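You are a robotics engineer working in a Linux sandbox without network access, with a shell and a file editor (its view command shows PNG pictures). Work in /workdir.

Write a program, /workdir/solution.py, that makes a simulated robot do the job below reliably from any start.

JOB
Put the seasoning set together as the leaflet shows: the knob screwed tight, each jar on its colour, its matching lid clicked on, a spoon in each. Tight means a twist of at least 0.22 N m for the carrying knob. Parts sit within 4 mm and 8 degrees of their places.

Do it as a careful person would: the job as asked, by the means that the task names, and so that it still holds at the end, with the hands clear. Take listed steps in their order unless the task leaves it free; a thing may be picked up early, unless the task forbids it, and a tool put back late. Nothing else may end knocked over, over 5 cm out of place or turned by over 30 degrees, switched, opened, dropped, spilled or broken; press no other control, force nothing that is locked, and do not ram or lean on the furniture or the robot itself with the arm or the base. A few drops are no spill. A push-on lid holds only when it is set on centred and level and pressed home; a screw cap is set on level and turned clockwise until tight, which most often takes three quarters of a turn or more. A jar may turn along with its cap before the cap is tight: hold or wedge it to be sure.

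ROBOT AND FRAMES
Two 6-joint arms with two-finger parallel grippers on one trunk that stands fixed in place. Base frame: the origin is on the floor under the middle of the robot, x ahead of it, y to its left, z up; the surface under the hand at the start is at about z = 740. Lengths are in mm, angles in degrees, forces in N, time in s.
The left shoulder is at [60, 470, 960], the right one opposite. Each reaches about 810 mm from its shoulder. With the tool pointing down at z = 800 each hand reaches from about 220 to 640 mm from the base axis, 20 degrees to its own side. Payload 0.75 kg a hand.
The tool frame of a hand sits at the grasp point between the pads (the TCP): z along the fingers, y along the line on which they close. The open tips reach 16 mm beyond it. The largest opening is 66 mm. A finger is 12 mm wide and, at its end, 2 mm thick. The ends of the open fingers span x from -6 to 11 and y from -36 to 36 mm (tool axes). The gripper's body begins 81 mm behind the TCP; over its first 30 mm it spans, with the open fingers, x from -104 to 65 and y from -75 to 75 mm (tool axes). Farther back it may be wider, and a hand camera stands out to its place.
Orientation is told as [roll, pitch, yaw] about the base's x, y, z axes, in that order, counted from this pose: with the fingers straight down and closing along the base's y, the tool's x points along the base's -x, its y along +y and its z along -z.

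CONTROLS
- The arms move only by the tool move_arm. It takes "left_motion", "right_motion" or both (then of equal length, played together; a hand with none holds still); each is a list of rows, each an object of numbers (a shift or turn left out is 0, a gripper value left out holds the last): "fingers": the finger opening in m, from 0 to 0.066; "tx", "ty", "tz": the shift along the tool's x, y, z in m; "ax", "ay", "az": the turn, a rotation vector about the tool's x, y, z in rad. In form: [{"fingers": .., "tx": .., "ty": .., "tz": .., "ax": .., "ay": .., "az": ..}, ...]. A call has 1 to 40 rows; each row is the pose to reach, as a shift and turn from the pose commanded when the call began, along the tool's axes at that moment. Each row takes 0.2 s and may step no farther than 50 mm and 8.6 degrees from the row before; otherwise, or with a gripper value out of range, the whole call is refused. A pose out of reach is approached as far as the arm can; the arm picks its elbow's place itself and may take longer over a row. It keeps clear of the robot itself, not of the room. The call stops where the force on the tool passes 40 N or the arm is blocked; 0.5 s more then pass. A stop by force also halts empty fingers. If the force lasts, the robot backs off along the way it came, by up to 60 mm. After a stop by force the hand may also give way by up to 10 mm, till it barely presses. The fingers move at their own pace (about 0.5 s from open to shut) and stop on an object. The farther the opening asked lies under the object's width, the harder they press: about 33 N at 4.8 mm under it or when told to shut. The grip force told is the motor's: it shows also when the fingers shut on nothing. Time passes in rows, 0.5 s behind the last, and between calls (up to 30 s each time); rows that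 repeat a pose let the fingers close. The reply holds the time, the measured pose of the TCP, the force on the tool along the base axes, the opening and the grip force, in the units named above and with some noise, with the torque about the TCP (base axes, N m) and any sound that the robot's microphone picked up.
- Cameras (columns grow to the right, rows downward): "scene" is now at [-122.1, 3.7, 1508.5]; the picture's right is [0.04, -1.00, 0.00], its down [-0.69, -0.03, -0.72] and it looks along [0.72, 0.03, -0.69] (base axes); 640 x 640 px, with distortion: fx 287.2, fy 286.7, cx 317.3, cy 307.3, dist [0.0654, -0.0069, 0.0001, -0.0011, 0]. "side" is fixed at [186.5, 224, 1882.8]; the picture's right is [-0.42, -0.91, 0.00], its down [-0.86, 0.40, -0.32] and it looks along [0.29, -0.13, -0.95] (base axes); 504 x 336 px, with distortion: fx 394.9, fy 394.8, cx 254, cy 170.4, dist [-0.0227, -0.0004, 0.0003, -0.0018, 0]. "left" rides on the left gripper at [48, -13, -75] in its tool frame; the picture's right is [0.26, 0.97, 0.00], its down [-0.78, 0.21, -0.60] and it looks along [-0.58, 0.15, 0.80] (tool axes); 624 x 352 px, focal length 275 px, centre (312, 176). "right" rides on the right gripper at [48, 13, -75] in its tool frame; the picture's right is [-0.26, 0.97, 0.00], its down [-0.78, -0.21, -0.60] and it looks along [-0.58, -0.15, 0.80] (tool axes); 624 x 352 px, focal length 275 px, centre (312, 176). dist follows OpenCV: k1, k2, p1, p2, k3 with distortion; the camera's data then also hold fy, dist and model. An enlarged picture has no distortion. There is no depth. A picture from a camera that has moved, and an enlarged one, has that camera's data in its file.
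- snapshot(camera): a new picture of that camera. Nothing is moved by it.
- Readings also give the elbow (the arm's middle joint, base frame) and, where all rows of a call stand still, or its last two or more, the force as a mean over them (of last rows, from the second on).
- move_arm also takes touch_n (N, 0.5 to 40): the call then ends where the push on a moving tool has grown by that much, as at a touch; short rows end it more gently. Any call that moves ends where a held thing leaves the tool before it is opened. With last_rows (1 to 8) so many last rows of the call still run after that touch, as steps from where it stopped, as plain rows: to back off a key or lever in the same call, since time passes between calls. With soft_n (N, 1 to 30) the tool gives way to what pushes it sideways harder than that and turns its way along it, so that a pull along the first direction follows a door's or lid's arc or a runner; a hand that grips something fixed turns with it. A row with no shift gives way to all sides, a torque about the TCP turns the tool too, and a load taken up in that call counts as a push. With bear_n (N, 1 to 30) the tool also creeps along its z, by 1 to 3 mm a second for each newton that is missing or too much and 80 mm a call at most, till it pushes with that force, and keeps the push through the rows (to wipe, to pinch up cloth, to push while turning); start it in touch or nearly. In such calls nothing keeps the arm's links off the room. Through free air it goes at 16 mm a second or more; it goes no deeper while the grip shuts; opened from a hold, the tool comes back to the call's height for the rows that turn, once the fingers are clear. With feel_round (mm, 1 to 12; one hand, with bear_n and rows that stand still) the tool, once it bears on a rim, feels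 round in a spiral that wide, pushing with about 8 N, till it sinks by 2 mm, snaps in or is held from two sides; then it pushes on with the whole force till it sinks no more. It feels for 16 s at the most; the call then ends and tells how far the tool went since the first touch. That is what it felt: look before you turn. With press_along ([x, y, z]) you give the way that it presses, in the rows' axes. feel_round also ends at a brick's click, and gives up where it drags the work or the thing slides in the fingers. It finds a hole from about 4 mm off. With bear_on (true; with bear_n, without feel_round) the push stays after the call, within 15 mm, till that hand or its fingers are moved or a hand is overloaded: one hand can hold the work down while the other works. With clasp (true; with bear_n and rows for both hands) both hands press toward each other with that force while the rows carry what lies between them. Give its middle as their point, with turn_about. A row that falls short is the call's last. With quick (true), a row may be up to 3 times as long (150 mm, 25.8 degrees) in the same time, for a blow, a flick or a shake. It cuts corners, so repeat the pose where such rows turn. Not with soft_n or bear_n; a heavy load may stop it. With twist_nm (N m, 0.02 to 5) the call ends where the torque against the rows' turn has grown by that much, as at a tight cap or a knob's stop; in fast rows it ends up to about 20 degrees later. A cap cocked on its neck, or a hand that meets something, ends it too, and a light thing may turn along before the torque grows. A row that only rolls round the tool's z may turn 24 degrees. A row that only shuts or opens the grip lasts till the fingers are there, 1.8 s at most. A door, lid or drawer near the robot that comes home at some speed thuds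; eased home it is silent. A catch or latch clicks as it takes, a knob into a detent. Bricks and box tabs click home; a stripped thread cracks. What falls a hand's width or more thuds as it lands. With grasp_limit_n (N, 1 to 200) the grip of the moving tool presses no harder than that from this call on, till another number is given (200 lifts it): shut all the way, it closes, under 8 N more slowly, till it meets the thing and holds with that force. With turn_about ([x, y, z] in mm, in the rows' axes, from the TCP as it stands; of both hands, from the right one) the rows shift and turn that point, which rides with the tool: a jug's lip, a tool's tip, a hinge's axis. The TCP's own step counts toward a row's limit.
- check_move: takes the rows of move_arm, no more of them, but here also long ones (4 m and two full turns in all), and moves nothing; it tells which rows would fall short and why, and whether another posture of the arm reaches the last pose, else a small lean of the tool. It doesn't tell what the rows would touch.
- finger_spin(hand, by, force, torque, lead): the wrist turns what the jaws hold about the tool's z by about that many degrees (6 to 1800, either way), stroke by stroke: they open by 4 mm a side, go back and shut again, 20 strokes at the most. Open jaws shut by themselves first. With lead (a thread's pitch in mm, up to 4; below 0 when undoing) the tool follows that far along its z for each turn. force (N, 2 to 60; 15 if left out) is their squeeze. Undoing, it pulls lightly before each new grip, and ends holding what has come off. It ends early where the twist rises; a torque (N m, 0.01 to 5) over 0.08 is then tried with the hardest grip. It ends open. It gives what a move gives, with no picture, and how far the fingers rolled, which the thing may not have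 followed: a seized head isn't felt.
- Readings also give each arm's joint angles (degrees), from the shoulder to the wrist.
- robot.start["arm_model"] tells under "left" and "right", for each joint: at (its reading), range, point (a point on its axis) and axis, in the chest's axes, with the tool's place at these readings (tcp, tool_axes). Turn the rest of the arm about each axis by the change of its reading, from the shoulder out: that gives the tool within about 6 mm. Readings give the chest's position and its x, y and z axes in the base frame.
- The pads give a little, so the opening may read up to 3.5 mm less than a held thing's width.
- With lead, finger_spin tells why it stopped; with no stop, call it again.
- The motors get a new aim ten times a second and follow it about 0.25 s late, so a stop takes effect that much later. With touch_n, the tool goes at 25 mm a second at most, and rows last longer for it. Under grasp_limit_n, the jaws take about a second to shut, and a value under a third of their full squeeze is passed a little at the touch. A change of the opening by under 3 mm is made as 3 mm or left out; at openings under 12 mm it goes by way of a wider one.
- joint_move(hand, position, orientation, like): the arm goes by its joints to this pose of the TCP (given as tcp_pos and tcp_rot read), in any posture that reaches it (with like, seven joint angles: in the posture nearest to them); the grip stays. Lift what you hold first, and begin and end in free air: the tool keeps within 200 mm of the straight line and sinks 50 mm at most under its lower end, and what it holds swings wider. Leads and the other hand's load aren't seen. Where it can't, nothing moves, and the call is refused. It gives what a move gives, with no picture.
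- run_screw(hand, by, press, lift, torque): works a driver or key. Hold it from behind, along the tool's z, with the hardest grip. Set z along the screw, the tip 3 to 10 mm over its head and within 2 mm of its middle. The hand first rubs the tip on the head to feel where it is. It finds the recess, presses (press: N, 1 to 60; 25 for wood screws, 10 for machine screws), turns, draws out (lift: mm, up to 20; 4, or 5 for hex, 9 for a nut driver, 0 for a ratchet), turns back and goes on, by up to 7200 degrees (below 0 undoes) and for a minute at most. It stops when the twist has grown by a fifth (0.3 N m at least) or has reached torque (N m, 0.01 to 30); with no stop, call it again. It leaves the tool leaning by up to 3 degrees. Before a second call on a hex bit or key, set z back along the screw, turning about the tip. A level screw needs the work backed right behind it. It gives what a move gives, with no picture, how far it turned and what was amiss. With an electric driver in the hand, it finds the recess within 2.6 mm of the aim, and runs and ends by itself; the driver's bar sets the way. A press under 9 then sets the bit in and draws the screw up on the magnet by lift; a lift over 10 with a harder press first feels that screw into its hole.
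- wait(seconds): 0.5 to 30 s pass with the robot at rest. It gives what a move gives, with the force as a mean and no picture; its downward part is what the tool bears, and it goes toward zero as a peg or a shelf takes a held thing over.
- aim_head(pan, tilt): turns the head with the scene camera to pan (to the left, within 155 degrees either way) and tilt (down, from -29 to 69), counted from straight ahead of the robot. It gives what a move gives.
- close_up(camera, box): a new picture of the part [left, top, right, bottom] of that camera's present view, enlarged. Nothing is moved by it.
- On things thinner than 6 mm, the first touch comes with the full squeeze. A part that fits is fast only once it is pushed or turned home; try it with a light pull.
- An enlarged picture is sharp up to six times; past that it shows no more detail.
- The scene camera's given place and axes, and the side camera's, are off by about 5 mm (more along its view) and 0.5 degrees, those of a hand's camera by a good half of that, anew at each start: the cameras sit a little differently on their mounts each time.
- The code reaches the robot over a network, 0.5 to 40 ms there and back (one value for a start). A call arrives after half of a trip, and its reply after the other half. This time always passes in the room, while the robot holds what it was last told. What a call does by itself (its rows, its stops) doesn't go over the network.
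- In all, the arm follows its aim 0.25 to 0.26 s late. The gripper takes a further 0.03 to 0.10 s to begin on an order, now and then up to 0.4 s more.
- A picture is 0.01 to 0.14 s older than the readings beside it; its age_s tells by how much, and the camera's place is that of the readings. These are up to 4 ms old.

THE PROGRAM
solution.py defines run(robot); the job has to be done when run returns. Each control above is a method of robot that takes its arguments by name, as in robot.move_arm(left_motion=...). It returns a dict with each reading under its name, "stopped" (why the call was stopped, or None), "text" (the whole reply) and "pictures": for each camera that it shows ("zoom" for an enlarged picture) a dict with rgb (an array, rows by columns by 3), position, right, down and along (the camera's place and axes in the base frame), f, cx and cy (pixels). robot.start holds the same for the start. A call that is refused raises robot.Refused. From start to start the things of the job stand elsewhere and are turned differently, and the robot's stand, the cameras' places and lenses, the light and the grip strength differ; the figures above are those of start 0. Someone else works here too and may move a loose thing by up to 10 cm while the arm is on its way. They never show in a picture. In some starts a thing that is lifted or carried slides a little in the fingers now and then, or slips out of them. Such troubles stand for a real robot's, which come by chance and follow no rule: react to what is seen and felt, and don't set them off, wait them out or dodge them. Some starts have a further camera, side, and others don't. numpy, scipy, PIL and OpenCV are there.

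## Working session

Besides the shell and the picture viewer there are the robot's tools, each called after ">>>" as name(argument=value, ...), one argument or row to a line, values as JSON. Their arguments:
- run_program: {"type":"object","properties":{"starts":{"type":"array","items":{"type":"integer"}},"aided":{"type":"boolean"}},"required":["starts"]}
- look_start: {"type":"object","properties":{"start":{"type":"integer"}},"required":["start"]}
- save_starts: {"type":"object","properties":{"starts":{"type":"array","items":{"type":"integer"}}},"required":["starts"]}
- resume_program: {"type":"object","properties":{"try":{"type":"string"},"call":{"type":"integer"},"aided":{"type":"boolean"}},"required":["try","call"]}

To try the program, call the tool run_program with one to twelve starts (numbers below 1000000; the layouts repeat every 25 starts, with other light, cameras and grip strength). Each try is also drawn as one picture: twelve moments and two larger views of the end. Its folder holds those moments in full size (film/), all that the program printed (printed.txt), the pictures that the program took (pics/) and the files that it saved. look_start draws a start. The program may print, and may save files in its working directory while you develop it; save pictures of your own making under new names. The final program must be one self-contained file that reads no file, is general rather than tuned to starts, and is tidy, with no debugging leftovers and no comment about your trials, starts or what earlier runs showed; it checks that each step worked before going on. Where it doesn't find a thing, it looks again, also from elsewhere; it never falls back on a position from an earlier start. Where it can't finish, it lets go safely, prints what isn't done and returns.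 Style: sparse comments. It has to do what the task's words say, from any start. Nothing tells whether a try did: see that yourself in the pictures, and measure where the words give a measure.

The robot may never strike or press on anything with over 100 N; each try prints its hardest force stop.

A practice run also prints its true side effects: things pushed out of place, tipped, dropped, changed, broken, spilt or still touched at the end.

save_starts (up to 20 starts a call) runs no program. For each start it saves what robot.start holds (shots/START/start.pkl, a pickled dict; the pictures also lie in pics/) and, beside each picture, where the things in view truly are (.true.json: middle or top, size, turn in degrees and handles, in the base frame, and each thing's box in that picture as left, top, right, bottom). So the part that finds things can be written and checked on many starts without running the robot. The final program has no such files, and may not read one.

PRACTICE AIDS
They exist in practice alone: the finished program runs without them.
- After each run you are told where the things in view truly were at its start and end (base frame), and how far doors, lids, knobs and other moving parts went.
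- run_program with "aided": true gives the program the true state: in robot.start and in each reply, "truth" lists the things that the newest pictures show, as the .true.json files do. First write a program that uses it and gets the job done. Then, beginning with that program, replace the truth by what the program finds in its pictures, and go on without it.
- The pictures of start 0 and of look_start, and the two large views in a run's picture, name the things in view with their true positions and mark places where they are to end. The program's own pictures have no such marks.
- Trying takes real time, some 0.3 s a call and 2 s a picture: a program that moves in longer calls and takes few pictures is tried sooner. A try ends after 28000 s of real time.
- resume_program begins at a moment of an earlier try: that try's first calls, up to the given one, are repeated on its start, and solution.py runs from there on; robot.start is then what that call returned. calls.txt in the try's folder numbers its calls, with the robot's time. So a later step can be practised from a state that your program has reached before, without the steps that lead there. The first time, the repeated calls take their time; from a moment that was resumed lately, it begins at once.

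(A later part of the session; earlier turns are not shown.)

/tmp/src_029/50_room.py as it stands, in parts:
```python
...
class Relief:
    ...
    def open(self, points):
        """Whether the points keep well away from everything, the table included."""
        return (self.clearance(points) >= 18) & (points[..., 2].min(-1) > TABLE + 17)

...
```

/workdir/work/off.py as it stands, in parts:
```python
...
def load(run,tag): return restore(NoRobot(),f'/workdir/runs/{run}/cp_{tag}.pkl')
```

```bash
cd /workdir && cat src/80_job*
```

```text
# ---------------------------------------------------------------- the job

# How high each part ends on what carries it, and how far above that it meets its opening.
LEVELS = {'short spacer': (PLATE_TOP, 132.5), 'guard': (PLATE_TOP + 22, 110.5), 'long spacer': (PLATE_TOP + 50, 82.5),
          'knob': (PLATE_TOP + 120, 12.5), 'jar': (SEAT_FLOOR, 32.8), 'lid': (60.7, 9.3), 'spoon': (-41, 55)}
SIDES = np.arange(0, 360, 90)
TIGHT = 0.45


class Job(Hands):
    def __init__(self, robot):
        super().__init__(robot)
        self.missing += [Thing(kind) for kind in ('stand', 'rack', 'guard', 'peg board')]
        self.missing += [Thing(kind, None, colour) for kind in ('lid', 'jar') for colour in COLOURS]
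        self.missing += [Thing(kind) for kind in ('knob', 'long spacer') + ('spoon',) * 4 + ('short spacer',)]
        self.parts = {thing.name: thing for thing in self.missing}
        self.spoons = [thing for thing in self.missing if thing.kind == 'spoon']
        self.stand, self.guard, self.seats = self.parts['stand'], self.parts['guard'], {}
        self.stationed = self.tight = False

    def look_round(self):
        """Finds the things, calibrates the arms on them and maps what else is in the way."""
        view = self.overview()
        self.take_stock(view)
        if self.stand not in self.things:
            self.head = None
            raise Mishap('the stand is nowhere to be seen')
        self.surface, self.clutter = carve(view, [], self.things)
        for arm in self.arms:
            self.calibrate_camera(arm)
        views = self.calibrate_arms(self.stand, view)
        for each in views:
            self.take_stock(each, FOUND + 0.08)
        self.missing = [t for t in self.missing if t.kind not in ('rack', 'peg board')]
        self.surface, self.clutter = carve(view, views, self.things)
        disc = Shape().turned([(17, SEAT_FLOOR - 1), (17, SEAT_FLOOR + 1)]).core_and_halo()[0]
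        shares = {(colour, seat): shown(views + [view], colour, apply(self.stand.T, disc + (*seat, 0)))
                  for colour in COLOURS for seat in SEATS}
        order = max(itertools.permutations(SEATS), key=lambda seats: sum(map(shares.get, zip(COLOURS, seats))))
        self.seats = dict(zip(COLOURS, order))

    def in_the_way(self, station):
        loose = [t for t in self.things if t.kind not in PERIODS and t.parent is None]
        return [t for t in loose if np.abs(apply(inv(station) @ t.T, t.shape.cloud(7.0))[:, :2]).max(1).min()
                < (100 if t.kind in ('spoon', 'short spacer') else 115)]

    def choose_station(self):
        """A place for the stand where the right hand reaches it from straight above, and the left one at a slant."""
        self.reserved = np.zeros(CELLS, bool)
        room = self.room([t for t in self.things if t.kind not in PERIODS] + [self.stand])
        plate = self.stand.shape.cloud(10.0)

        def cost(T):
            reach = (max(self.right.radial(T[:3, 3]) - 495, 0) / 14) ** 2 + (max(self.left.radial(T[:3, 3]) - 660, 0) / 18) ** 2
            spare = room[cells(apply(T, plate))].min()
            return reach + np.interp(spare, (0, 6, 15, 30), (100, 6, 1, 0)) + 0.7 * len(self.in_the_way(T))

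        return min((flat(x, y, heading(np.array([x, y, 0]) - self.right.shoulder) + turn) for turn in (0, 22, 45, 67)
                    for x in range(320, 470, 10) for y in range(-200, -10, 10)), key=cost)

    def bring_stand(self):
        """Clears a place within good reach and moves the stand there."""
        if not self.holder(self.stand):
            self.station = self.choose_station()
        self.reserved = np.abs(apply(inv(self.station), GRID)[..., :2]).max(-1) < 112
        self.note('station', None, None, self.station[:2, 3], [t.name for t in self.in_the_way(self.station)])
        for thing in self.in_the_way(self.station):
            self.relocate(thing, self.left if thing.kind == 'spoon' else self.right)
        poses = self.station @ flat(0, 0, SIDES, 0)
        goal = Goal(poses, np.zeros(4), shifted(poses, 40 * UP))
        self.set_down(self.fetch(self.stand, goal, self.arms, TILTS, np.inf), goal)
        self.stationed = True

    def watch(self, arm, point):
        """Brings the idle arm's camera to look at a point from the side."""
        poses, cost = self.viewpoints(arm, point, 270, (35, 45, 55, 65))
        cameras = (poses @ arm.camera.T)[:, :3, 3]
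        cost += 2 * np.abs(unit((point - cameras)[:, :2]) @ unit((point - arm.other.camera.pos)[:2])) - 3 * poses[:, 2, 2]
        if len(poses):
            self.travel(arm, poses[np.argmin(cost)], WIDE)
        return len(poses) > 0

    def built(self):
        return self.group(self.stand)

    def level_stand(self):
        """Lays the stand's model flat again, and tells how it may have moved."""
        self.stand.T = flat(*self.stand.pos[:2], heading(self.stand.T[:3, 0]))
        free = {self.stand: freedom((4, 4, 1.5), (0.25, 0.25, 1.5))}
        if self.guard.parent is self.stand:
            free[self.guard] = freedom((0.2, 0.2, 0.1), (0.2, 0.2, 1))
        return free

    def measure(self, arm, place, watched):
        """Measures the held thing and its place together, by one camera or both."""
        thing, other = arm.held, arm.other
        views, free = [arm.view()], {**self.level_stand(), thing: self.play(arm, 1.0)}
        if place.parent is not self.stand:
            free[place.parent] = freedom((0.6, 0.6, 0.2), (0.3, 0.3, 0))
        if watched:
            views.append(other.view(np.vstack([corners(self.stand), corners(thing)])))
            free[other.tool] = freedom(3, 0.5)
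        before = inv(place.world) @ thing.world
        outlines, _ = fit([(v, bodies, 8) for v in views for bodies in (self.built(), [thing])], free, self.things)
        for v in views:
            self.note('measure ' + thing.name, v, outlines, to_twist(inv(before) @ inv(place.world) @ thing.world))
        if min(support([o for o in outlines if (o.body is thing) == held]) for held in (True, False)) < 0.35:
            raise Mishap(f'the {thing.name} or the stand does not look as it should')

    def lower(self, arm, place, height, pace, aside=(0, 0, 0)):
        """Brings the held thing to that height over its place; tells what its foot then misses."""
        arm.move(shifted(place.world, height * UP + aside) @ inv(arm.held.T), pace)
        return arm.miss(arm.held.T[:3, 3])

    def enter(self, arm, place, depth):
        """Lowers the held thing into the opening of its place; tries again where it catches."""
        thing, entry = arm.held, LEVELS[arm.held.kind][1]
        self.travel(arm, shifted(place.world, (entry + 24) * UP) @ inv(thing.T))
        self.check_hold(arm)
        watched = self.watch(arm.other, apply(place.world, (entry - 20) * UP))
        for aside in ((0, 0), (0, 0), (1.5, 0), (-1.5, 0), (0, 1.5), (0, -1.5)):
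            aside = rot(2, arm.q[0]) @ (*aside, 0)
            self.measure(arm, place, watched)
            for height in (15, 9, 4):
                miss = self.lower(arm, place, entry + height, 3, aside)
                self.note('stage', None, None, height, miss.round(1))
                arm.trim(thing.T[:3, 3], 0.8 if height > 10 else 0.6)
                if height == 9:
                    self.measure(arm, place, watched)
            miss = self.lower(arm, place, entry - 9, 1.2, aside)
            self.note('in', None, None, miss.round(1))
            if miss[2] < 9 - depth:
                return watched
            self.lower(arm, place, entry + 24, 12)
        raise Mishap(f'the {thing.name} does not go in')

    def bring(self, thing, carrier, arms, tilts=STEEP, drops=(0,), depth=4):
        """Fetches a part and starts it into its place; returns the arm, the place and how far it may drop there."""
        level, entry = LEVELS[thing.kind]
        spot = self.seats[thing.colour] if thing.kind == 'jar' else (0, 0)
        turn, drop = np.array(list(itertools.product(SIDES if thing is self.guard else TURNS, drops)), float).T
        places = flat(*spot, turn, level)
        poses = carrier.world @ places
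        goal = Goal(shifted(poses, np.outer(drop, UP)), drop / 12, shifted(poses, (entry + 25) * UP))
        arm = self.fetch(thing, goal, arms, tilts)
        i = self.choose(arm, goal)
        place = Frame(places[i], carrier)
        self.enter(arm, place, depth)
        return arm, place, drop[i]

    def inspect(self, arm, thing, shift=2.0, turn=2.0):
        """Measures a part on the stand from where the hand is; tells whether it was seen."""
        view, last = arm.view(), thing.T
        free = {**self.level_stand(), thing: thing.unturned(freedom(shift, (2, 2, turn)))}
        outlines, _ = fit([(view, self.built(), 6), (view, [thing], 2 * shift)], free, self.things)
        self.note('inspect ' + thing.name, view, outlines, to_twist(inv(last) @ thing.T))
        return support([o for o in outlines if o.body is thing]) > 0.42

    def confirm(self, arm, thing, place):
        """Checks that the part sits in its place, from several sides if in doubt. If not, it counts as loose again."""
        for look in range(3):
            thing.T = place
            if look:
                self.look_at(arm, thing)
            seen = self.inspect(arm, thing)
            if seen and norm((thing.T - place)[:3, 3]) < 6.5 and angle_between(thing.T[:3, 2], UP) < 7:
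                thing.T = pose(place[:3, 3], rot(2, heading(thing.T[:3, 0])))
                return
        if seen:
            thing.attach(None)
        else:
            self.lose(thing)
        raise Mishap(f'the {thing.name} is not in its place')

    def leave(self, arm, place):
        thing = arm.held
        self.release(arm, place.parent)
        thing.T = place.T
        arm.move(shifted(arm.fk(arm.goal), 55 * UP), 15)
        self.confirm(arm, thing, place.T)

    def thread(self, thing):
        """Slides a spacer or the guard down the post."""
        arms, tilts = (self.arms, TILTS) if thing is self.guard else ([self.right], STEEP + (36,))
        arm, place, drop = self.bring(thing, self.stand, arms, tilts, (0, 12, 24, 36, 48))
        self.lower(arm, place, drop + 10, 20)
        arm.trim(thing.T[:3, 3])
        miss = self.lower(arm, place, drop - 1, 4)
        self.note('down', None, None, drop, miss.round(1))
        self.leave(arm, place)

    def skew(self):
        return wrap(heading(self.guard.T[:3, 0]), 90)

    def square_guard(self):
        """Nudges the guard near a corner with shut fingers until its holes are over the seats."""
        arm, guard = self.right, self.guard
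        for _ in range(4):
            if abs(self.skew()) < 1.2:
                return
            self.park(arm.other)
            way = np.sign(self.skew())
            beside, touch = (flat(0, 0, SIDES, 0) @ pose((x, -68 * way, 13), rot(2, 90 * way) @ TOOL_DOWN) for x in (96, 89))
            side = np.argmin(self.varied(self.rate(arm, guard.world @ beside, 0, self.relief([guard, self.stand]))))
            self.travel(arm, shifted(guard.world @ beside[side], 35 * UP), 0)
            self.inspect(arm, guard, 0.5, 3)
            pivot, turn = guard.world, 0
            for T in (beside[side], touch[side]):
                arm.trim()
                arm.move(pivot @ T, 8)
            for _ in range(5):
                skew = self.skew()
                if skew * way < 0.6:
                    break
                arm.follow(arm.ik(pivot @ flat(0, 0, turn - skew * eased(abs(skew) / 1.2), 0) @ touch[side]))
                turn, guard.T = turn - skew, guard.T @ flat(0, 0, -skew, 0)
                self.inspect(arm, guard, 0.5, 3)
            arm.move(pivot @ flat(0, 0, turn, 0) @ beside[side], 8)
            arm.move(shifted(arm.fk(arm.goal), 50 * UP), 15, WIDE)
            self.inspect(arm, guard, 0.5, 3)
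        raise Mishap('the guard does not stay over the seats')

    def regrip_knob(self, knob):
        """Turns the open hand back and shuts it centred on the knob; tells how far the knob has yet to go."""
        arm = self.right

        def grasp():
            return np.r_[arm.ik(pose(apply(knob.world, (0, 0, 27)), TOOL_DOWN))[:5], -160]

        if not arm.synced or norm(arm.tool.pos - knob.middle) > 25:
            self.travel(arm, shifted(arm.fk(grasp()), 40 * UP), opening('knob', 14))
            arm.move(arm.fk(grasp()), 10)
        arm.roll(-160, 22)
        view = arm.view()
        outlines, _ = fit([(view, self.built(), 4)], {**self.level_stand(), knob: freedom((0.2, 0.2, 1.5), (0.3, 0.3, 0))}, self.things)
        self.note('knob', view, outlines, knob.T[:3, 3].round(1), round(self.skew(), 1))
        arm.follow([grasp()])
        arm.trim()
        arm.follow([grasp()])
        arm.grip(0)
        arm.hold = 'knob'
        if not self.holds(arm):
            raise Mishap('the fingers missed the knob')
        return knob.T[2, 3] - LEVELS['knob'][0]

    def screw(self, knob):
        """Screws the knob down stroke by stroke, bearing on the stand so that it does not turn along."""
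        arm, snug = self.right, False
        if knob.parent is not self.stand:
            self.square_guard()
            self.bring(knob, self.stand, [arm], (0,), depth=3)
            self.release(arm, self.stand)
            knob.T = flat(0, 0, 0, knob.T[2, 3])
        for _ in range(14):
            left = self.regrip_knob(knob)
            arm.press(16 if left < 2 else 10)
            if snug:
                while arm.twist < TIGHT and arm.goal[5] < -80:
                    arm.roll(arm.goal[5] + 4, 3)
                snug = self.tight = arm.twist >= TIGHT
            else:
                snug = arm.roll(160, 9 if left < 2 else 14, twist_nm=0.15)
            self.note('stroke', None, None, round(left, 1), round(arm.twist, 2), round(arm.q[5]), round(heading(self.stand.T[:3, 0]), 1))
            arm.load = 0
            arm.rest()
            arm.grip(opening('knob', 14))
            if self.tight:
                arm.move(shifted(arm.fk(arm.goal), 40 * UP), 15)
                return self.confirm(arm, knob, flat(0, 0, 0, LEVELS['knob'][0]))
            if abs(self.skew()) > 2.2 and left < 3.2:
                self.square_guard()
        raise Mishap('the knob does not get tight')

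    def seat(self, jar):
        arm, place, _ = self.bring(jar, self.stand, [self.right])
        self.note('mid', None, None, self.lower(arm, place, 9, 4).round(1))
        miss = self.lower(arm, place, -2, 2)
        self.note('down', None, None, miss.round(1))
        self.leave(arm, place)

    def cap(self, lid):
        """Sets the lid on its jar and presses harder and harder until it is heard to snap."""
        arm = self.right
        arm.clicked = False
        _, place, _ = self.bring(lid, self.parts[lid.colour + ' jar'], [arm], depth=3)
        for force in (6, 11, 16, 21, 26):
            stopped = arm.press(force)
            self.note('press', None, None, force, arm.miss(lid.T[:3, 3]).round(1), self.robot.last['right_ft_force'], arm.clicked)
            if arm.clicked:
                return self.leave(arm, place)
            if stopped:
                break
        arm.load = 0
        arm.rest()
        raise Mishap(f'the {lid.name} does not snap on')

    def add_spoon(self, lid):
        loose = self.locate(*[s for s in self.spoons if self.stand not in s.chain()])
        spoon = min(loose, key=lambda s: self.left.radial(s.pos))
        arm, place, _ = self.bring(spoon, lid, [self.right], TILTS)
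        self.lower(arm, place, 12, 8)
        arm.trim(apply(spoon.T, 50 * UP))
        miss = self.lower(arm, place, 0, 3)
        self.note('down', None, None, miss.round(1))
        self.leave(arm, place)

    def review(self):
        """Looks the finished set over once more."""
        self.park(self.left)
        for spoon in [t for t in self.built() if t.kind == 'spoon']:
            self.look_at(self.right, spoon)
            self.confirm(self.right, spoon, spoon.T)

    def steps(self):
        """What is left to do, in the leaflet's order."""
        built, lids = self.built(), [self.parts[colour + ' lid'] for colour in COLOURS]
        stack = [self.parts[name] for name in ('short spacer', 'guard', 'long spacer')]
        jars = [self.parts[colour + ' jar'] for colour in COLOURS]
        return ([('finding the parts', self.look_round)] * (not self.seats)
                + [('moving the stand', self.bring_stand)] * (not self.stationed)
                + [(t.name, lambda t=t: self.thread(t)) for t in stack if t not in built]
                + [('knob', lambda: self.screw(self.parts['knob']))] * (not self.tight)
                + [(t.name, lambda t=t: self.seat(t)) for t in jars if t not in built]
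                + [(t.name, lambda t=t: self.cap(t)) for t in lids if t not in built]
                + [(f'spoon in the {t.colour} jar', lambda t=t: self.add_spoon(t)) for t in lids if len(self.group(t)) < 2])

    def recover(self):
        """Frees the hands after a mishap and looks at how things stand."""
        for arm in self.arms:
            if arm.held and not self.holds(arm):
                self.lose(arm.held)
                arm.held = None
            arm.load = WEIGHTS.get(arm.hold, 0) if arm.held else 0
            if arm.hold and not arm.held and 2 < arm.width < GRIPS[arm.hold][2] + 5:
                arm.grip(opening(arm.hold, 14))
        for arm in self.arms:
            if not arm.held and norm(arm.tool.pos - arm.other.tool.pos) < 130 and arm.tool.pos[2] > TABLE + 200:
                arm.move(self.stand_off(arm, arm.fk(arm.goal)), 20)
        for arm in self.arms:
            if arm.held and arm.held is not self.stand:
                self.park(arm.other)
                self.set_down(arm, self.free_places(arm.held, arm, arm))
        if self.seats and not self.holder(self.stand):
            self.survey()

    def assemble(self):
        """Works through the steps, trying each again after mishaps."""
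        failures, upset = collections.Counter(), False
        while max(failures.values(), default=0) < 7:
            name, step = (self.steps() + [('the last check', self.review)])[0]
            self.failures = failures[name]
            try:
                if upset:
                    self.recover()
                else:
                    step()
                    self.passed(name)
                    if step == self.review:
                        return self.park(*self.arms)
                upset = False
            except (Mishap, self.robot.Refused) as mishap:
                print(f'Trouble with {name}: {mishap}.')
                failures[name] += 1
                upset = True

    def passed(self, name):
        pass
```

```bash
cd /workdir && cat work/build.py work/e12.py work/sub.py work/off.py; ls work; cat work/harness.py 2>/dev/null; cat work/fall2.py; cat work/det.py
```

```text
import sys,glob
s=''.join(open(f).read() for f in sorted(glob.glob('/workdir/src/*.py')))
if len(sys.argv)>1: s+='\n'+open('/workdir/work/harness.py').read()+'\n'+open(sys.argv[1]).read()
open('/workdir/solution.py','w').write(s.rstrip()+'\n');compile(s,'solution.py','exec')
def experiment(robot):
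    job=Job(Counted(robot));job.assemble();print('left to do:',[n for n,_ in job.steps()],f'real {time.time()-T0:.0f}')
def sub(path,old,new,count=1):
    p='/workdir/'+path;s=open(p).read()
    assert s.count(old)>=1,('NOT FOUND',path,old[:70])
    assert count!=1 or s.count(old)==1,('MANY',path,old[:70])
    open(p,'w').write(s.replace(old,new))
def between(path,a,b,new):
    p='/workdir/'+path;s=open(p).read();i=s.index(a);j=s.index(b,i) if b else len(s)
    open(p,'w').write(s[:i]+new+s[j:])
import glob,os
os.makedirs('/tmp/off',exist_ok=True);os.chdir('/tmp/off')
exec(''.join(open(f).read() for f in sorted(glob.glob('/workdir/src/*.py')))+open('/workdir/work/harness.py').read())
class NoRobot: start={}
def load(run,tag): return restore(NoRobot(),f'/workdir/runs/{run}/cp_{tag}.pkl')
arm_err.pkl
arm_err.py
build.py
c_guard.png
c_jar.png
c_knob.png
c_lid.png
c_long.png
c_short.png
c_stand.png
cal_finger.py
cal_obj.py
calib.py
carve.py
det.py
det2.py
dev.py
e1.py
e10.py
e11.py
e12.py
e13.py
e2.py
e3.py
e4.py
e5.py
e6.py
e7.py
e8.py
e9.py
fall.py
fall2.py
far.py
harness.py
lib.py
m0.png
m1.png
m2.png
mont.py
mount.pkl
mv.py
off.py
sol_a.py
sub.py
sv.py
t.png
t1.png
things_0.pkl
things_1.pkl
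things_10.pkl
things_11.pkl
things_12.pkl
things_13.pkl
things_14.pkl
things_2.pkl
things_3.pkl
things_4.pkl
things_5.pkl
things_6.pkl
things_7.pkl
things_8.pkl
things_9.pkl
tile.py
x_lib.py
# ---- development harness
import sys, os, pickle, time, traceback, json
np.set_printoptions(precision=2, suppress=True, linewidth=200)
class Counted:
    def __init__(s, robot, n=0): s._r=robot; s.n=n; s.last=robot.start; s.truth=robot.start.get('truth'); s.secs=0
    def __getattr__(s, k):
        v=getattr(s._r,k)
        if k in('start','Refused') or not callable(v): return v
        def f(**a):
            s.n+=1; t=time.time()
            try: r=v(**a)
            finally: s.secs+=time.time()-t
            if 'left_tcp_pos' in r: s.last=r
            if r.get('truth') is not None: s.truth=r['truth']
            if r.get('stopped'):
                log(f'[{s.n}] STOP',r['stopped'])
                if 'torque grew' not in r['stopped']: print(f'[{s.n}] STOP',r['stopped'][:90])
            if r.get('heard'):
                log(f'[{s.n}] SOUND',r['heard'])
                if r['heard']!='snap': print(f'[{s.n}] SOUND',r['heard'])
            return r
        return f
MOVES=[]
_send=Arm.send
def send_(self,aims,width=None,**o):
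    r=_send(self,aims,width,**o)
    if norm((self.aim_for(self.q)-aims[-1])[:3,3])>25 and not r['stopped']: print('FAR',self.robot.n,self.side,(self.aim_for(self.q)-aims[-1])[:3,3].round(),self.q.round(),r['text'][:r['text'].find('t: ')][:200])
    MOVES.append(dict(n=self.robot.n,side=self.side,goal=self.goal.copy(),q=self.q.copy(),way=self.way.copy(),bias=self.bias.copy(),rows=len(aims),F=r[self.side+'_ft_force'],M=r[self.side+'_ft_torque'],w=self.width,held=self.held and self.held.kind,t=r['t'],miss=self.tool.T[:3,3]-self.fk(self.goal)[:3,3]))
    return r
Arm.send=send_
QUIET=set()
def note_(self,tag,view,outlines,*extra):
    n=self.robot.n;sup=[]
    if view is not None:
        im=np.ascontiguousarray(view.rgb[...,::-1])
        for o in outlines:
            if o.view is not view: continue
            o.place(); sup.append(round(o.support(),2))
            for p in o.uv[::2]:
                q=p*16
                if np.abs(q).max()<1e6: cv2.circle(im,(int(q[0]),int(q[1])),12,(0,255,0),-1,cv2.LINE_AA,4)
        cv2.putText(im,f'{n} {tag}',(5,im.shape[0]-8),0,.7,(0,0,255),2)
        note_.k=getattr(note_,'k',0)+1
        if im.shape[1]<1000: cv2.imwrite(f'n{n:04d}_{note_.k%10}.jpg',im)
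    tr=[t for t in self.robot.truth or [] if 'base' in t['name']]
    if tr:
        now=np.r_[tr[0]['centre'][:2],tr[0]['yaw']]
        if np.abs(now-getattr(note_,'stand',0)).max()>1.5: note_.stand=now;log('   true stand',now,'est',self.stand.pos[:2].round(1))
    log(f'[{n}]',tag,*sup,*[np.round(e/[1,1,1,DEG,DEG,DEG],1) if isinstance(e,np.ndarray) and e.shape==(6,) else e for e in extra])
def log(*a):
    with open('log.txt','a') as f: print(*a,file=f)
Eyes.note=note_
def _named():
    d={('g',k):v for k,v in globals().items() if isinstance(v,(type,Shape)) or k=='TRUNK'}
    d.update({('s',k):v for k,v in SHAPES.items()});d.update({('f',k):v for k,v in FINGERS.items()});return d
def checkpoint(job,tag):
    ids={id(v):k for k,v in _named().items()};ids[id(job.robot)]=('r',0)
    class P(pickle.Pickler):
        def persistent_id(s,o): return ids.get(id(o))
    with open(f'cp_{tag}.pkl','wb') as f: P(f).dump((job.robot.n,job))
    save_map(job,tag)
    log(f'== {tag} call {job.robot.n} t={job.robot.last["t"]} real={time.time()-T0:.0f} incalls={job.robot.secs:.0f}')
def save_map(job,tag):
    h=job.heights();cl=job.clutter
    im=np.dstack([job.surface*110+60*job.reserved,np.clip((h-cl)*1.2+70*(h>cl),0,255),np.clip(cl*.8+50*(cl>0),0,255)]).astype(np.uint8)
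    cv2.imwrite(f'map_{tag}.png',im[::-1,::-1])
def restore(robot,path):
    r=Counted(robot);names=_named();names[('r',0)]=r
    class U(pickle.Unpickler):
        def persistent_load(s,k): return names[tuple(k)]
    r.n,job=U(open(path,'rb')).load()
    for t in job.spoons+list(job.parts.values()): t.__dict__.pop('looks',0);t.__dict__.setdefault('not_at',[]);t.__dict__.setdefault('doubtful',False)
    job.wanted=();job.__dict__.setdefault('failures',0);job.__dict__.setdefault('random',np.random.default_rng(0))
    job.guard=job.parts['guard']
    for a in job.arms:
        a.clicked=False
        if robot.start: a.read(robot.start)
    return job
T0=time.time()
def run(robot):
    try: experiment(robot)
    except Exception: print(' <'.join(f'{f.name}:{f.lineno}' for f in traceback.extract_tb(sys.exc_info()[2])[::-1]),repr(sys.exc_info()[1]))
    finally: pickle.dump(MOVES,open('moves.pkl','wb'))
def truth(job,*names):
    job.robot.snapshot(camera='scene')
    print([(t['name'][:8],*map(int,t['centre']),t['yaw'],t.get('tilt')) for t in job.robot.truth if any(n in t['name'] for n in names)])
def brief(r):
    t=r['text'];return t[:t.find('left_tcp_pos')][:600].replace('\n',' ')

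Job.passed=lambda job,name: checkpoint(job,name.replace('spoon in the','spoon').replace(' ','_'))
_recover=Job.recover
def recover_(job):
    log('** recover');recover_.k=getattr(recover_,'k',0)+1;checkpoint(job,f'rec{recover_.k}');print(f'  [{job.robot.n}]',end=' ');_recover(job)
Job.recover=recover_
BASES={0: [511, -15], 1: [535, -47], 2: [524, 28], 3: [470, 38], 4: [480, -90], 5: [563, -3], 6: [386, 18], 7: [541, -167], 8: [534, -43], 9: [629, -101], 10: [547, -180], 11: [508, 53], 12: [567, -78], 13: [529, -70], 14: [504, -57]}
def layout(robot):
    t=[t for t in robot.start['truth'] if 'base' in t['name']][0]['centre']
    return min(BASES,key=lambda s:abs(BASES[s][0]-t[0])+abs(BASES[s][1]-t[1]))
def until(job,name):
    steps=job.steps
    class Done(Exception): pass
    def st():
        r=steps()
        if r[0][0]==name: raise Done
        return r
    job.__class__.steps_=job.__class__.steps
    Job.steps=lambda self: st()
    try: job.assemble()
    except Done: pass
    finally: Job.steps=Job.steps_
def true_of(job,name):
    job.robot.snapshot(camera='scene')
    return [(*map(round,t['centre']),t['yaw'],t.get('tilt')) for t in job.robot.truth if name in t['name']]
exec(open('/workdir/work/fall.py').read())
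ims=[];seen=set()
for f in sorted(glob.glob('/workdir/runs/030_*/search*.pkl')):
    thing,others,views,area,tr=case(f)
    if not tr or len(views)!=2 or (len(sys.argv)>1 and thing.kind not in sys.argv[1]): continue
    c=np.array(tr['centre'],float);p=np.r_[area.mean(0),TABLE]
    if norm(c[:2]-p[:2])>45 or c[2]<700: tag='FALSE'
    else: tag=''
    thing.T=flat(*p[:2]);t0=time.time();sc=settle(views,thing,others)
    print(f[23],f[-8:-4],thing.name,tag,round(sc,2),'d',(thing.middle-c).round(),'tilt',round(angle_between(thing.axis,UP)),tr.get('tilt'),f'{time.time()-t0:.0f}s',flush=True)
    for v in views: ims.append(patch(v,thing.middle,[thing],size=45,out=150))
sheet(ims,10)
exec(open('/workdir/work/sv.py').read())
def wanted(): return [Thing(k) for k in('stand','rack','guard','peg board')]+[Thing(k,None,c) for k in('lid','jar') for c in COLOURS]+[Thing(k) for k in('knob','long spacer')+('spoon',)*4+('short spacer',)]
for s in map(int,sys.argv[1:]):
    D=survey(s);v=scene(D);T=true_things(D);F=[];t0=time.time();line=[]
    for t in wanted():
        sc=search([v],t,F)
        c=[o for o in T if o.name==t.name];e=''
        if c:
            o=min(c,key=lambda o:norm(o.middle-t.middle));d=norm(o.middle-t.middle);a=angle_between(o.axis,t.axis)
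            if t.kind.endswith('spacer'): a=min(a,180-a)
            if d>4 or a>6: e=f'!{d:.0f}/{a:.0f}'
        line.append(f'{sc*100:.0f}{e}')
        if sc>.3: F.append(t)
    print(s,' '.join(line),f'{time.time()-t0:.0f}s',flush=True)
    save(f'/tmp/det{s}.png',overlay(v,F)[:,250:-250])
```

```bash
cd /workdir && cat work/e13.py; grep -n "note(\|passed\|misfit" src/* | cut -c1-150; python3 - <<'E'
import pickle
s=pickle.load(open('/workdir/shots/0/start.pkl','rb'))
print([(j.get('range')) for j in s['arm_model']['left']['joints']] if 'joints' in s['arm_model']['left'] else s['arm_model']['left'])
E
```

```text
def knob_trials(job):
    global SIDES
    until(job,'guard'); SIDES=SIDES+(9 if job.L%2 else -12); until(job,'long spacer'); SIDES=np.arange(0,360,90); until(job,'knob')
    print('skew',job.skew(),true_of(job,'guard'),true_of(job,'base'))
    job.square_guard(); print('skew',job.skew(),true_of(job,'guard'),true_of(job,'base'))
    arm=job.right; knob=job.parts['knob']
    def enter(self,arm,place,depth):
        thing, entry = arm.held, LEVELS[arm.held.kind][1]
        self.travel(arm, shifted(place.world, (entry + 24) * UP) @ inv(thing.T))
        self.check_hold(arm)
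        watched = self.watch(arm.other, apply(place.world, (entry - 20) * UP))
        for a in (self.aside,(0,0),(-1,0),(0,0)):
            aside = rot(2, arm.q[0]) @ (*a, 0)
            self.measure(arm, place, watched)
            for height in (15, 9, 4):
                miss = self.lower(arm, place, entry + height, 3, aside)
                arm.trim(thing.T[:3, 3], 0.8 if height > 10 else 0.6)
                if height == 9: self.measure(arm, place, watched)
            loc=lambda m:(rot(2,-arm.q[0])@m).round(1)
            m0=loc(miss); m1 = loc(self.lower(arm, place, entry - 3, 1.2, aside)); m2=loc(self.lower(arm, place, entry - 8, 1.2, aside))
            tw=Frame(place.T@flat(0,0,40,0),place.parent)
            arm.follow(arm.ik(shifted(place.world@flat(0,0,40*eased(7),0),(entry-8)*UP+aside)@inv(thing.T)))
            m3=loc(arm.miss(thing.T[:3,3]))
            self.measure(arm,place,watched)
            seen=to_twist(inv(place.world)@thing.world)
            print(a,m0,m1,m2,m3,'seen',(rot(2,-arm.q[0])@(thing.pos-place.pos)-entry*UP).round(1),round(angle_between(thing.axis,UP),1),true_of(job,'knob')[0][2::2])
            if m3[2]<4.5: return
            self.lower(arm, tw, entry + 24, 12)
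        raise Mishap('not in')
    Job.enter=enter
    for job.aside in [(0,0),(1.2,0),(-1.2,0),(0,1.2),(0,-1.2),(0,0),(2.4,0),(-2.4,0),(0,2.4),(0,-2.4)]:
        try:
            job.bring(knob, job.stand, [arm], (0,), depth=3)
            job.release(arm, job.stand); knob.T=flat(0,0,0,145)
            arm.move(shifted(arm.fk(arm.goal),40*UP),15); knob.attach(None)
        except Mishap as m:
            print('mishap',m); job.recover()
def drops(job):
    until(job,'moving the stand')
    rng=np.random.default_rng(job.L)
    _search=search;k=[0]
    def search_(views,thing,others,area=AREA):
        if thing.strayed or area is not AREA:
            k[0]+=1
            if thing is job.victim: pickle.dump(dict(name=thing.name,area=area,truth=job.robot.truth,others=[(o.kind,o.colour,o.world) for o in others],views=[dict(rgb=v.rgb,f=v.f,c=v.centre,cam=v.camera.world,blockers=[(('F',[s for s in FINGERS if FINGERS[s] is b.shape] or [0]),b.world) for b in v.blockers]) for v in views]),open(f'search{job.robot.n:04d}.pkl','wb'))
        return _search(views,thing,others,area)
    globals()['search']=search_
    cs=list(COLOURS);rng.shuffle(cs)
    todo=[(cs[0]+' jar',90),(cs[1]+' lid',180),('knob',90),(cs[2]+' jar',180),('knob',180),('long spacer',90),(cs[3]+' lid',90),('short spacer',90)]
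    for name,tilt in todo[job.L%2*2:]+todo[:job.L%2*2]:
        thing=job.victim=job.parts[name]
        try:
            job.make_sure_of(thing)
            plan=job.plan(thing,None,job.arms,{thing.kind:(46,49,52) if thing.kind!='knob' or tilt==180 else (0,20)}) or job.plan(thing,None,job.arms,{thing.kind:TILTS})
            if not plan or not job.pick(thing,plan): print('skip',name);continue
            arm=plan.arm
            room=job.room([thing])*(arm.radial(GRID)<600)*(GRID[...,0]>300)*(GRID[...,0]<560)*(np.abs(GRID[...,1])<400)
            spot=GRID.reshape(-1,3)[np.argmax(np.minimum(room,80)+5*rng.random(CELLS))]
            R=Rotation.random(6000,random_state=1).as_matrix()
            relief=job.relief();best=None
            for h in (60,80,100,120,150,180,220):
                T=pose(spot+h*UP,R)@pose(-thing.shape.middle)@inv(thing.T)
                c=np.abs(np.arccos(R[:,2,2])/DEG-tilt)+1000*~arm.reaches(T)
                T=T[np.argsort(c)[:30]];c=np.sort(c)[:30]+1000*~relief.open(arm.outline(T,WIDE))+h/8
                if best is None or c.min()<best[0]: best=c.min(),T[np.argmin(c)],h
            job.travel(arm,best[1]);arm.grip(WIDE);arm.held=None;arm.load=0;job.lose(thing);job.robot.wait(seconds=2)
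            job.park(*job.arms)
            print('DROP',name,tilt,'h',best[2],'at',spot[:2],'true',true_of(job,name),end=' ')
            log('DROP',name,true_of(job,name))
            for tries in range(3):
                job.failures=tries
                try:
                    if tries: job.recover()
                    job.make_sure_of(thing);print('est',thing.middle.round(),thing.axis.round(1),end=' ')
                    if not thing.upright: job.relocate(thing,job.right)
                    job.park(*job.arms);print('->',true_of(job,name));break
                except Mishap as m: print('mishap',job.robot.n,m)
            else: job.recover()
        except Mishap as m:
            print('mishap0',job.robot.n,m); job.recover()
def experiment(robot):
    job=Job(Counted(robot));job.L=layout(robot);job.victim=None
    (knob_trials if job.L in(1,4) else drops)(job);print(f'real {time.time()-T0:.0f}')
src/60_eyes.py:22:    def note(self, *a):
src/60_eyes.py:117:                self.note('found ' + thing.name, view, [Outline(view, thing, self.things)], thing.middle.round())
src/60_eyes.py:198:            self.note('examine ' + thing.name, view, [Outline(view, thing, self.things)], round(score, 2), thing.middle.round(), th
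src/60_eyes.py:234:        def misfit(x):
src/60_eyes.py:241:        x = least_squares(misfit, np.zeros(15), loss='soft_l1', f_scale=2).x
src/60_eyes.py:242:        self.misfit = x, misfit(x)
src/60_eyes.py:268:                self.note('calibrate', view, outlines)
src/70_hands.py:103:        self.note('sight ' + thing.name, view, outlines, (thing.T - last)[:3, 3].round(1))
src/70_hands.py:131:        self.note('hold ' + thing.name, view, outlines, slid)
src/70_hands.py:144:        self.note('gripped', None, None, thing.name, arm.width, miss.round(1))
src/70_hands.py:201:        self.note('handover', None, None, thing.name, cost[i, k].round(1), offers[i][:3, 2:].T.round(2).tolist(), takes[i, k][:3, 
src/70_hands.py:203:            raise Mishap(f'the {thing.name} cannot be passed to the other hand')
src/70_hands.py:218:            self.note('take ' + thing.name, view, outlines, to_twist(inv(giver.fk(giver.q)) @ giver.tool.T))
src/70_hands.py:248:            self.note('relocate', None, None, thing.name, plan.arm.side, plan.grip, round(plan.cost, 1))
src/70_hands.py:270:            self.note('fetch', None, None, thing.name, plan and (plan.arm.side, round(float(plan.cost), 1), plan.grasp[:3, 2].roun
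src/70_hands.py:275:                self.note('for handover', None, None, plan.arm.side, plan.grip, round(float(plan.cost), 1), (thing.world @ plan.gr
src/80_job.py:66:        self.note('station', None, None, self.station[:2, 3], [t.name for t in self.in_the_way(self.station)])
src/80_job.py:106:            self.note('measure ' + thing.name, v, outlines, to_twist(inv(before) @ inv(place.world) @ thing.world))
src/80_job.py:126:                self.note('stage', None, None, height, miss.round(1))
src/80_job.py:131:            self.note('in', None, None, miss.round(1))
src/80_job.py:156:        self.note('inspect ' + thing.name, view, outlines, to_twist(inv(last) @ thing.T))
src/80_job.py:189:        self.note('down', None, None, drop, miss.round(1))
src/80_job.py:236:        self.note('knob', view, outlines, knob.T[:3, 3].round(1), round(self.skew(), 1))
src/80_job.py:263:            self.note('stroke', None, None, round(left, 1), round(arm.twist, 2), round(arm.q[5]), round(heading(self.stand.T[:3, 0])
src/80_job.py:276:        self.note('mid', None, None, self.lower(arm, place, 9, 4).round(1))
src/80_job.py:278:        self.note('down', None, None, miss.round(1))
src/80_job.py:288:            self.note('press', None, None, force, arm.miss(lid.T[:3, 3]).round(1), self.robot.last['right_ft_force'], arm.clicked)
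src/80_job.py:304:        self.note('down', None, None, miss.round(1))
src/80_job.py:357:                    self.passed(name)
src/80_job.py:366:    def passed(self, name):
{'at': [44.35, 21.8, 0.0, 75.42, 0.06, 83.67, 44.03], 'range': [[-175.0, 175.0], [-104.0, 70.0], [0.0, 0.0], [2.0, 178.0], [-175.0, 175.0], [-105.0, 126.0], [-175.0, 175.0]], 'point': [[60.0, 470.0, -48.0], [60.0, 470.0, 0.0], [60.0, 470.0, 0.0], [179.2, 353.4, 256.4], [321.1, 214.7, 231.3], [392.0, 145.4, 218.7], [390.8, 146.4, 114.0]], 'axis': [[0.0, 0.0, -1.0], [0.6991, 0.715, 0.0], [0.0, 0.0, 0.0], [0.6991, 0.715, 0.0], [-0.7094, 0.6936, 0.1257], [0.699, 0.7151, -0.001], [0.0118, -0.0102, 0.9999]], 'slides': [False, False, False, False, False, False, False], 'tcp': [389.7, 147.4, 19.0], 'tool_axes': [[-0.9999, 0.0048, 0.011], [0.0049, 0.9999, 0.0101], [-0.011, 0.0102, -0.9999]]}
```

```bash
cd /workdir && cat work/fall.py; python3 work/fall2.py knob
```

```text
exec(open('/workdir/work/sv.py').read())
import os
def case(f):
    D=pickle.load(open(f,'rb'));w=D['name'].split();col=w[0] if w[0] in COLOURS else None;kind=w[-1] if col else D['name']
    thing=Thing(kind,None,col);others=[Thing(k,T,c) for k,c,T in D['others']]
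    views=[]
    for v in D['views']:
        bl=[Frame(T,None,FINGERS[b[1][0]]) if b[1][0] else TRUNK for b,T in v['blockers']]
        views.append(View(dict(rgb=v['rgb'],f=v['f'],cx=v['c'][0]+.5,cy=v['c'][1]+.5),Frame(v['cam']),bl))
    key={'jar':f'{col} spoon jar','lid':f'{col} jar lid','knob':'knob'}.get(kind,kind)
    tr=[t for t in D['truth'] if key in t['name']]
    return thing,others,views,D['area'],tr[0] if tr else None
def patch(v,p,things=(),size=55,out=200):
    r=size*v.scale(p);c=v.project(p);s=out/(2*r)
    im=cv2.warpAffine(np.ascontiguousarray(v.rgb),np.array([[s,0,out/2-s*c[0]],[0,s,out/2-s*c[1]]]),(out,out),flags=cv2.INTER_CUBIC)
    for t in things:
        for q in Outline(v,t,[],4).uv:
            q=(q-c)*s+out/2
            if np.abs(q).max()<1e4: cv2.circle(im,(int(q[0]*16),int(q[1]*16)),10,(0,255,0),-1,cv2.LINE_AA,4)
    return im
def sheet(ims,cols,name='/workdir/work/t.png'):
    ims=ims+[0*ims[0]]*(-len(ims)%cols);save(name,np.vstack([np.hstack(ims[i:i+cols]) for i in range(0,len(ims),cols)]))
0 0127 knob  0.61 d [0. 5. 1.] tilt 165 64 1s
5 0230 knob  0.6 d [1. 8. 2.] tilt 137 90 1s
5 0246 knob  0.56 d [-4.  9. -3.] tilt 90 90 1s
5 0263 knob  0.59 d [0. 7. 3.] tilt 136 90 1s
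5 0358 knob  0.51 d [-5.  9. -5.] tilt 145 64 1s
5 0373 knob  0.51 d [-3.  8.  9.] tilt 136 64 1s
5 0388 knob  0.62 d [-4.  7. -5.] tilt 62 64 1s
7 0076 knob  0.57 d [12. -3. -3.] tilt 17 90 1s
7 0272 knob  0.56 d [ 8.  1. -2.] tilt 111 90 1s
9 0233 knob  0.67 d [-3.  5.  1.] tilt 65 64 1s
9 0330 knob FALSE 0.42 d [554. 529. 695.] tilt 132 90 1s
```

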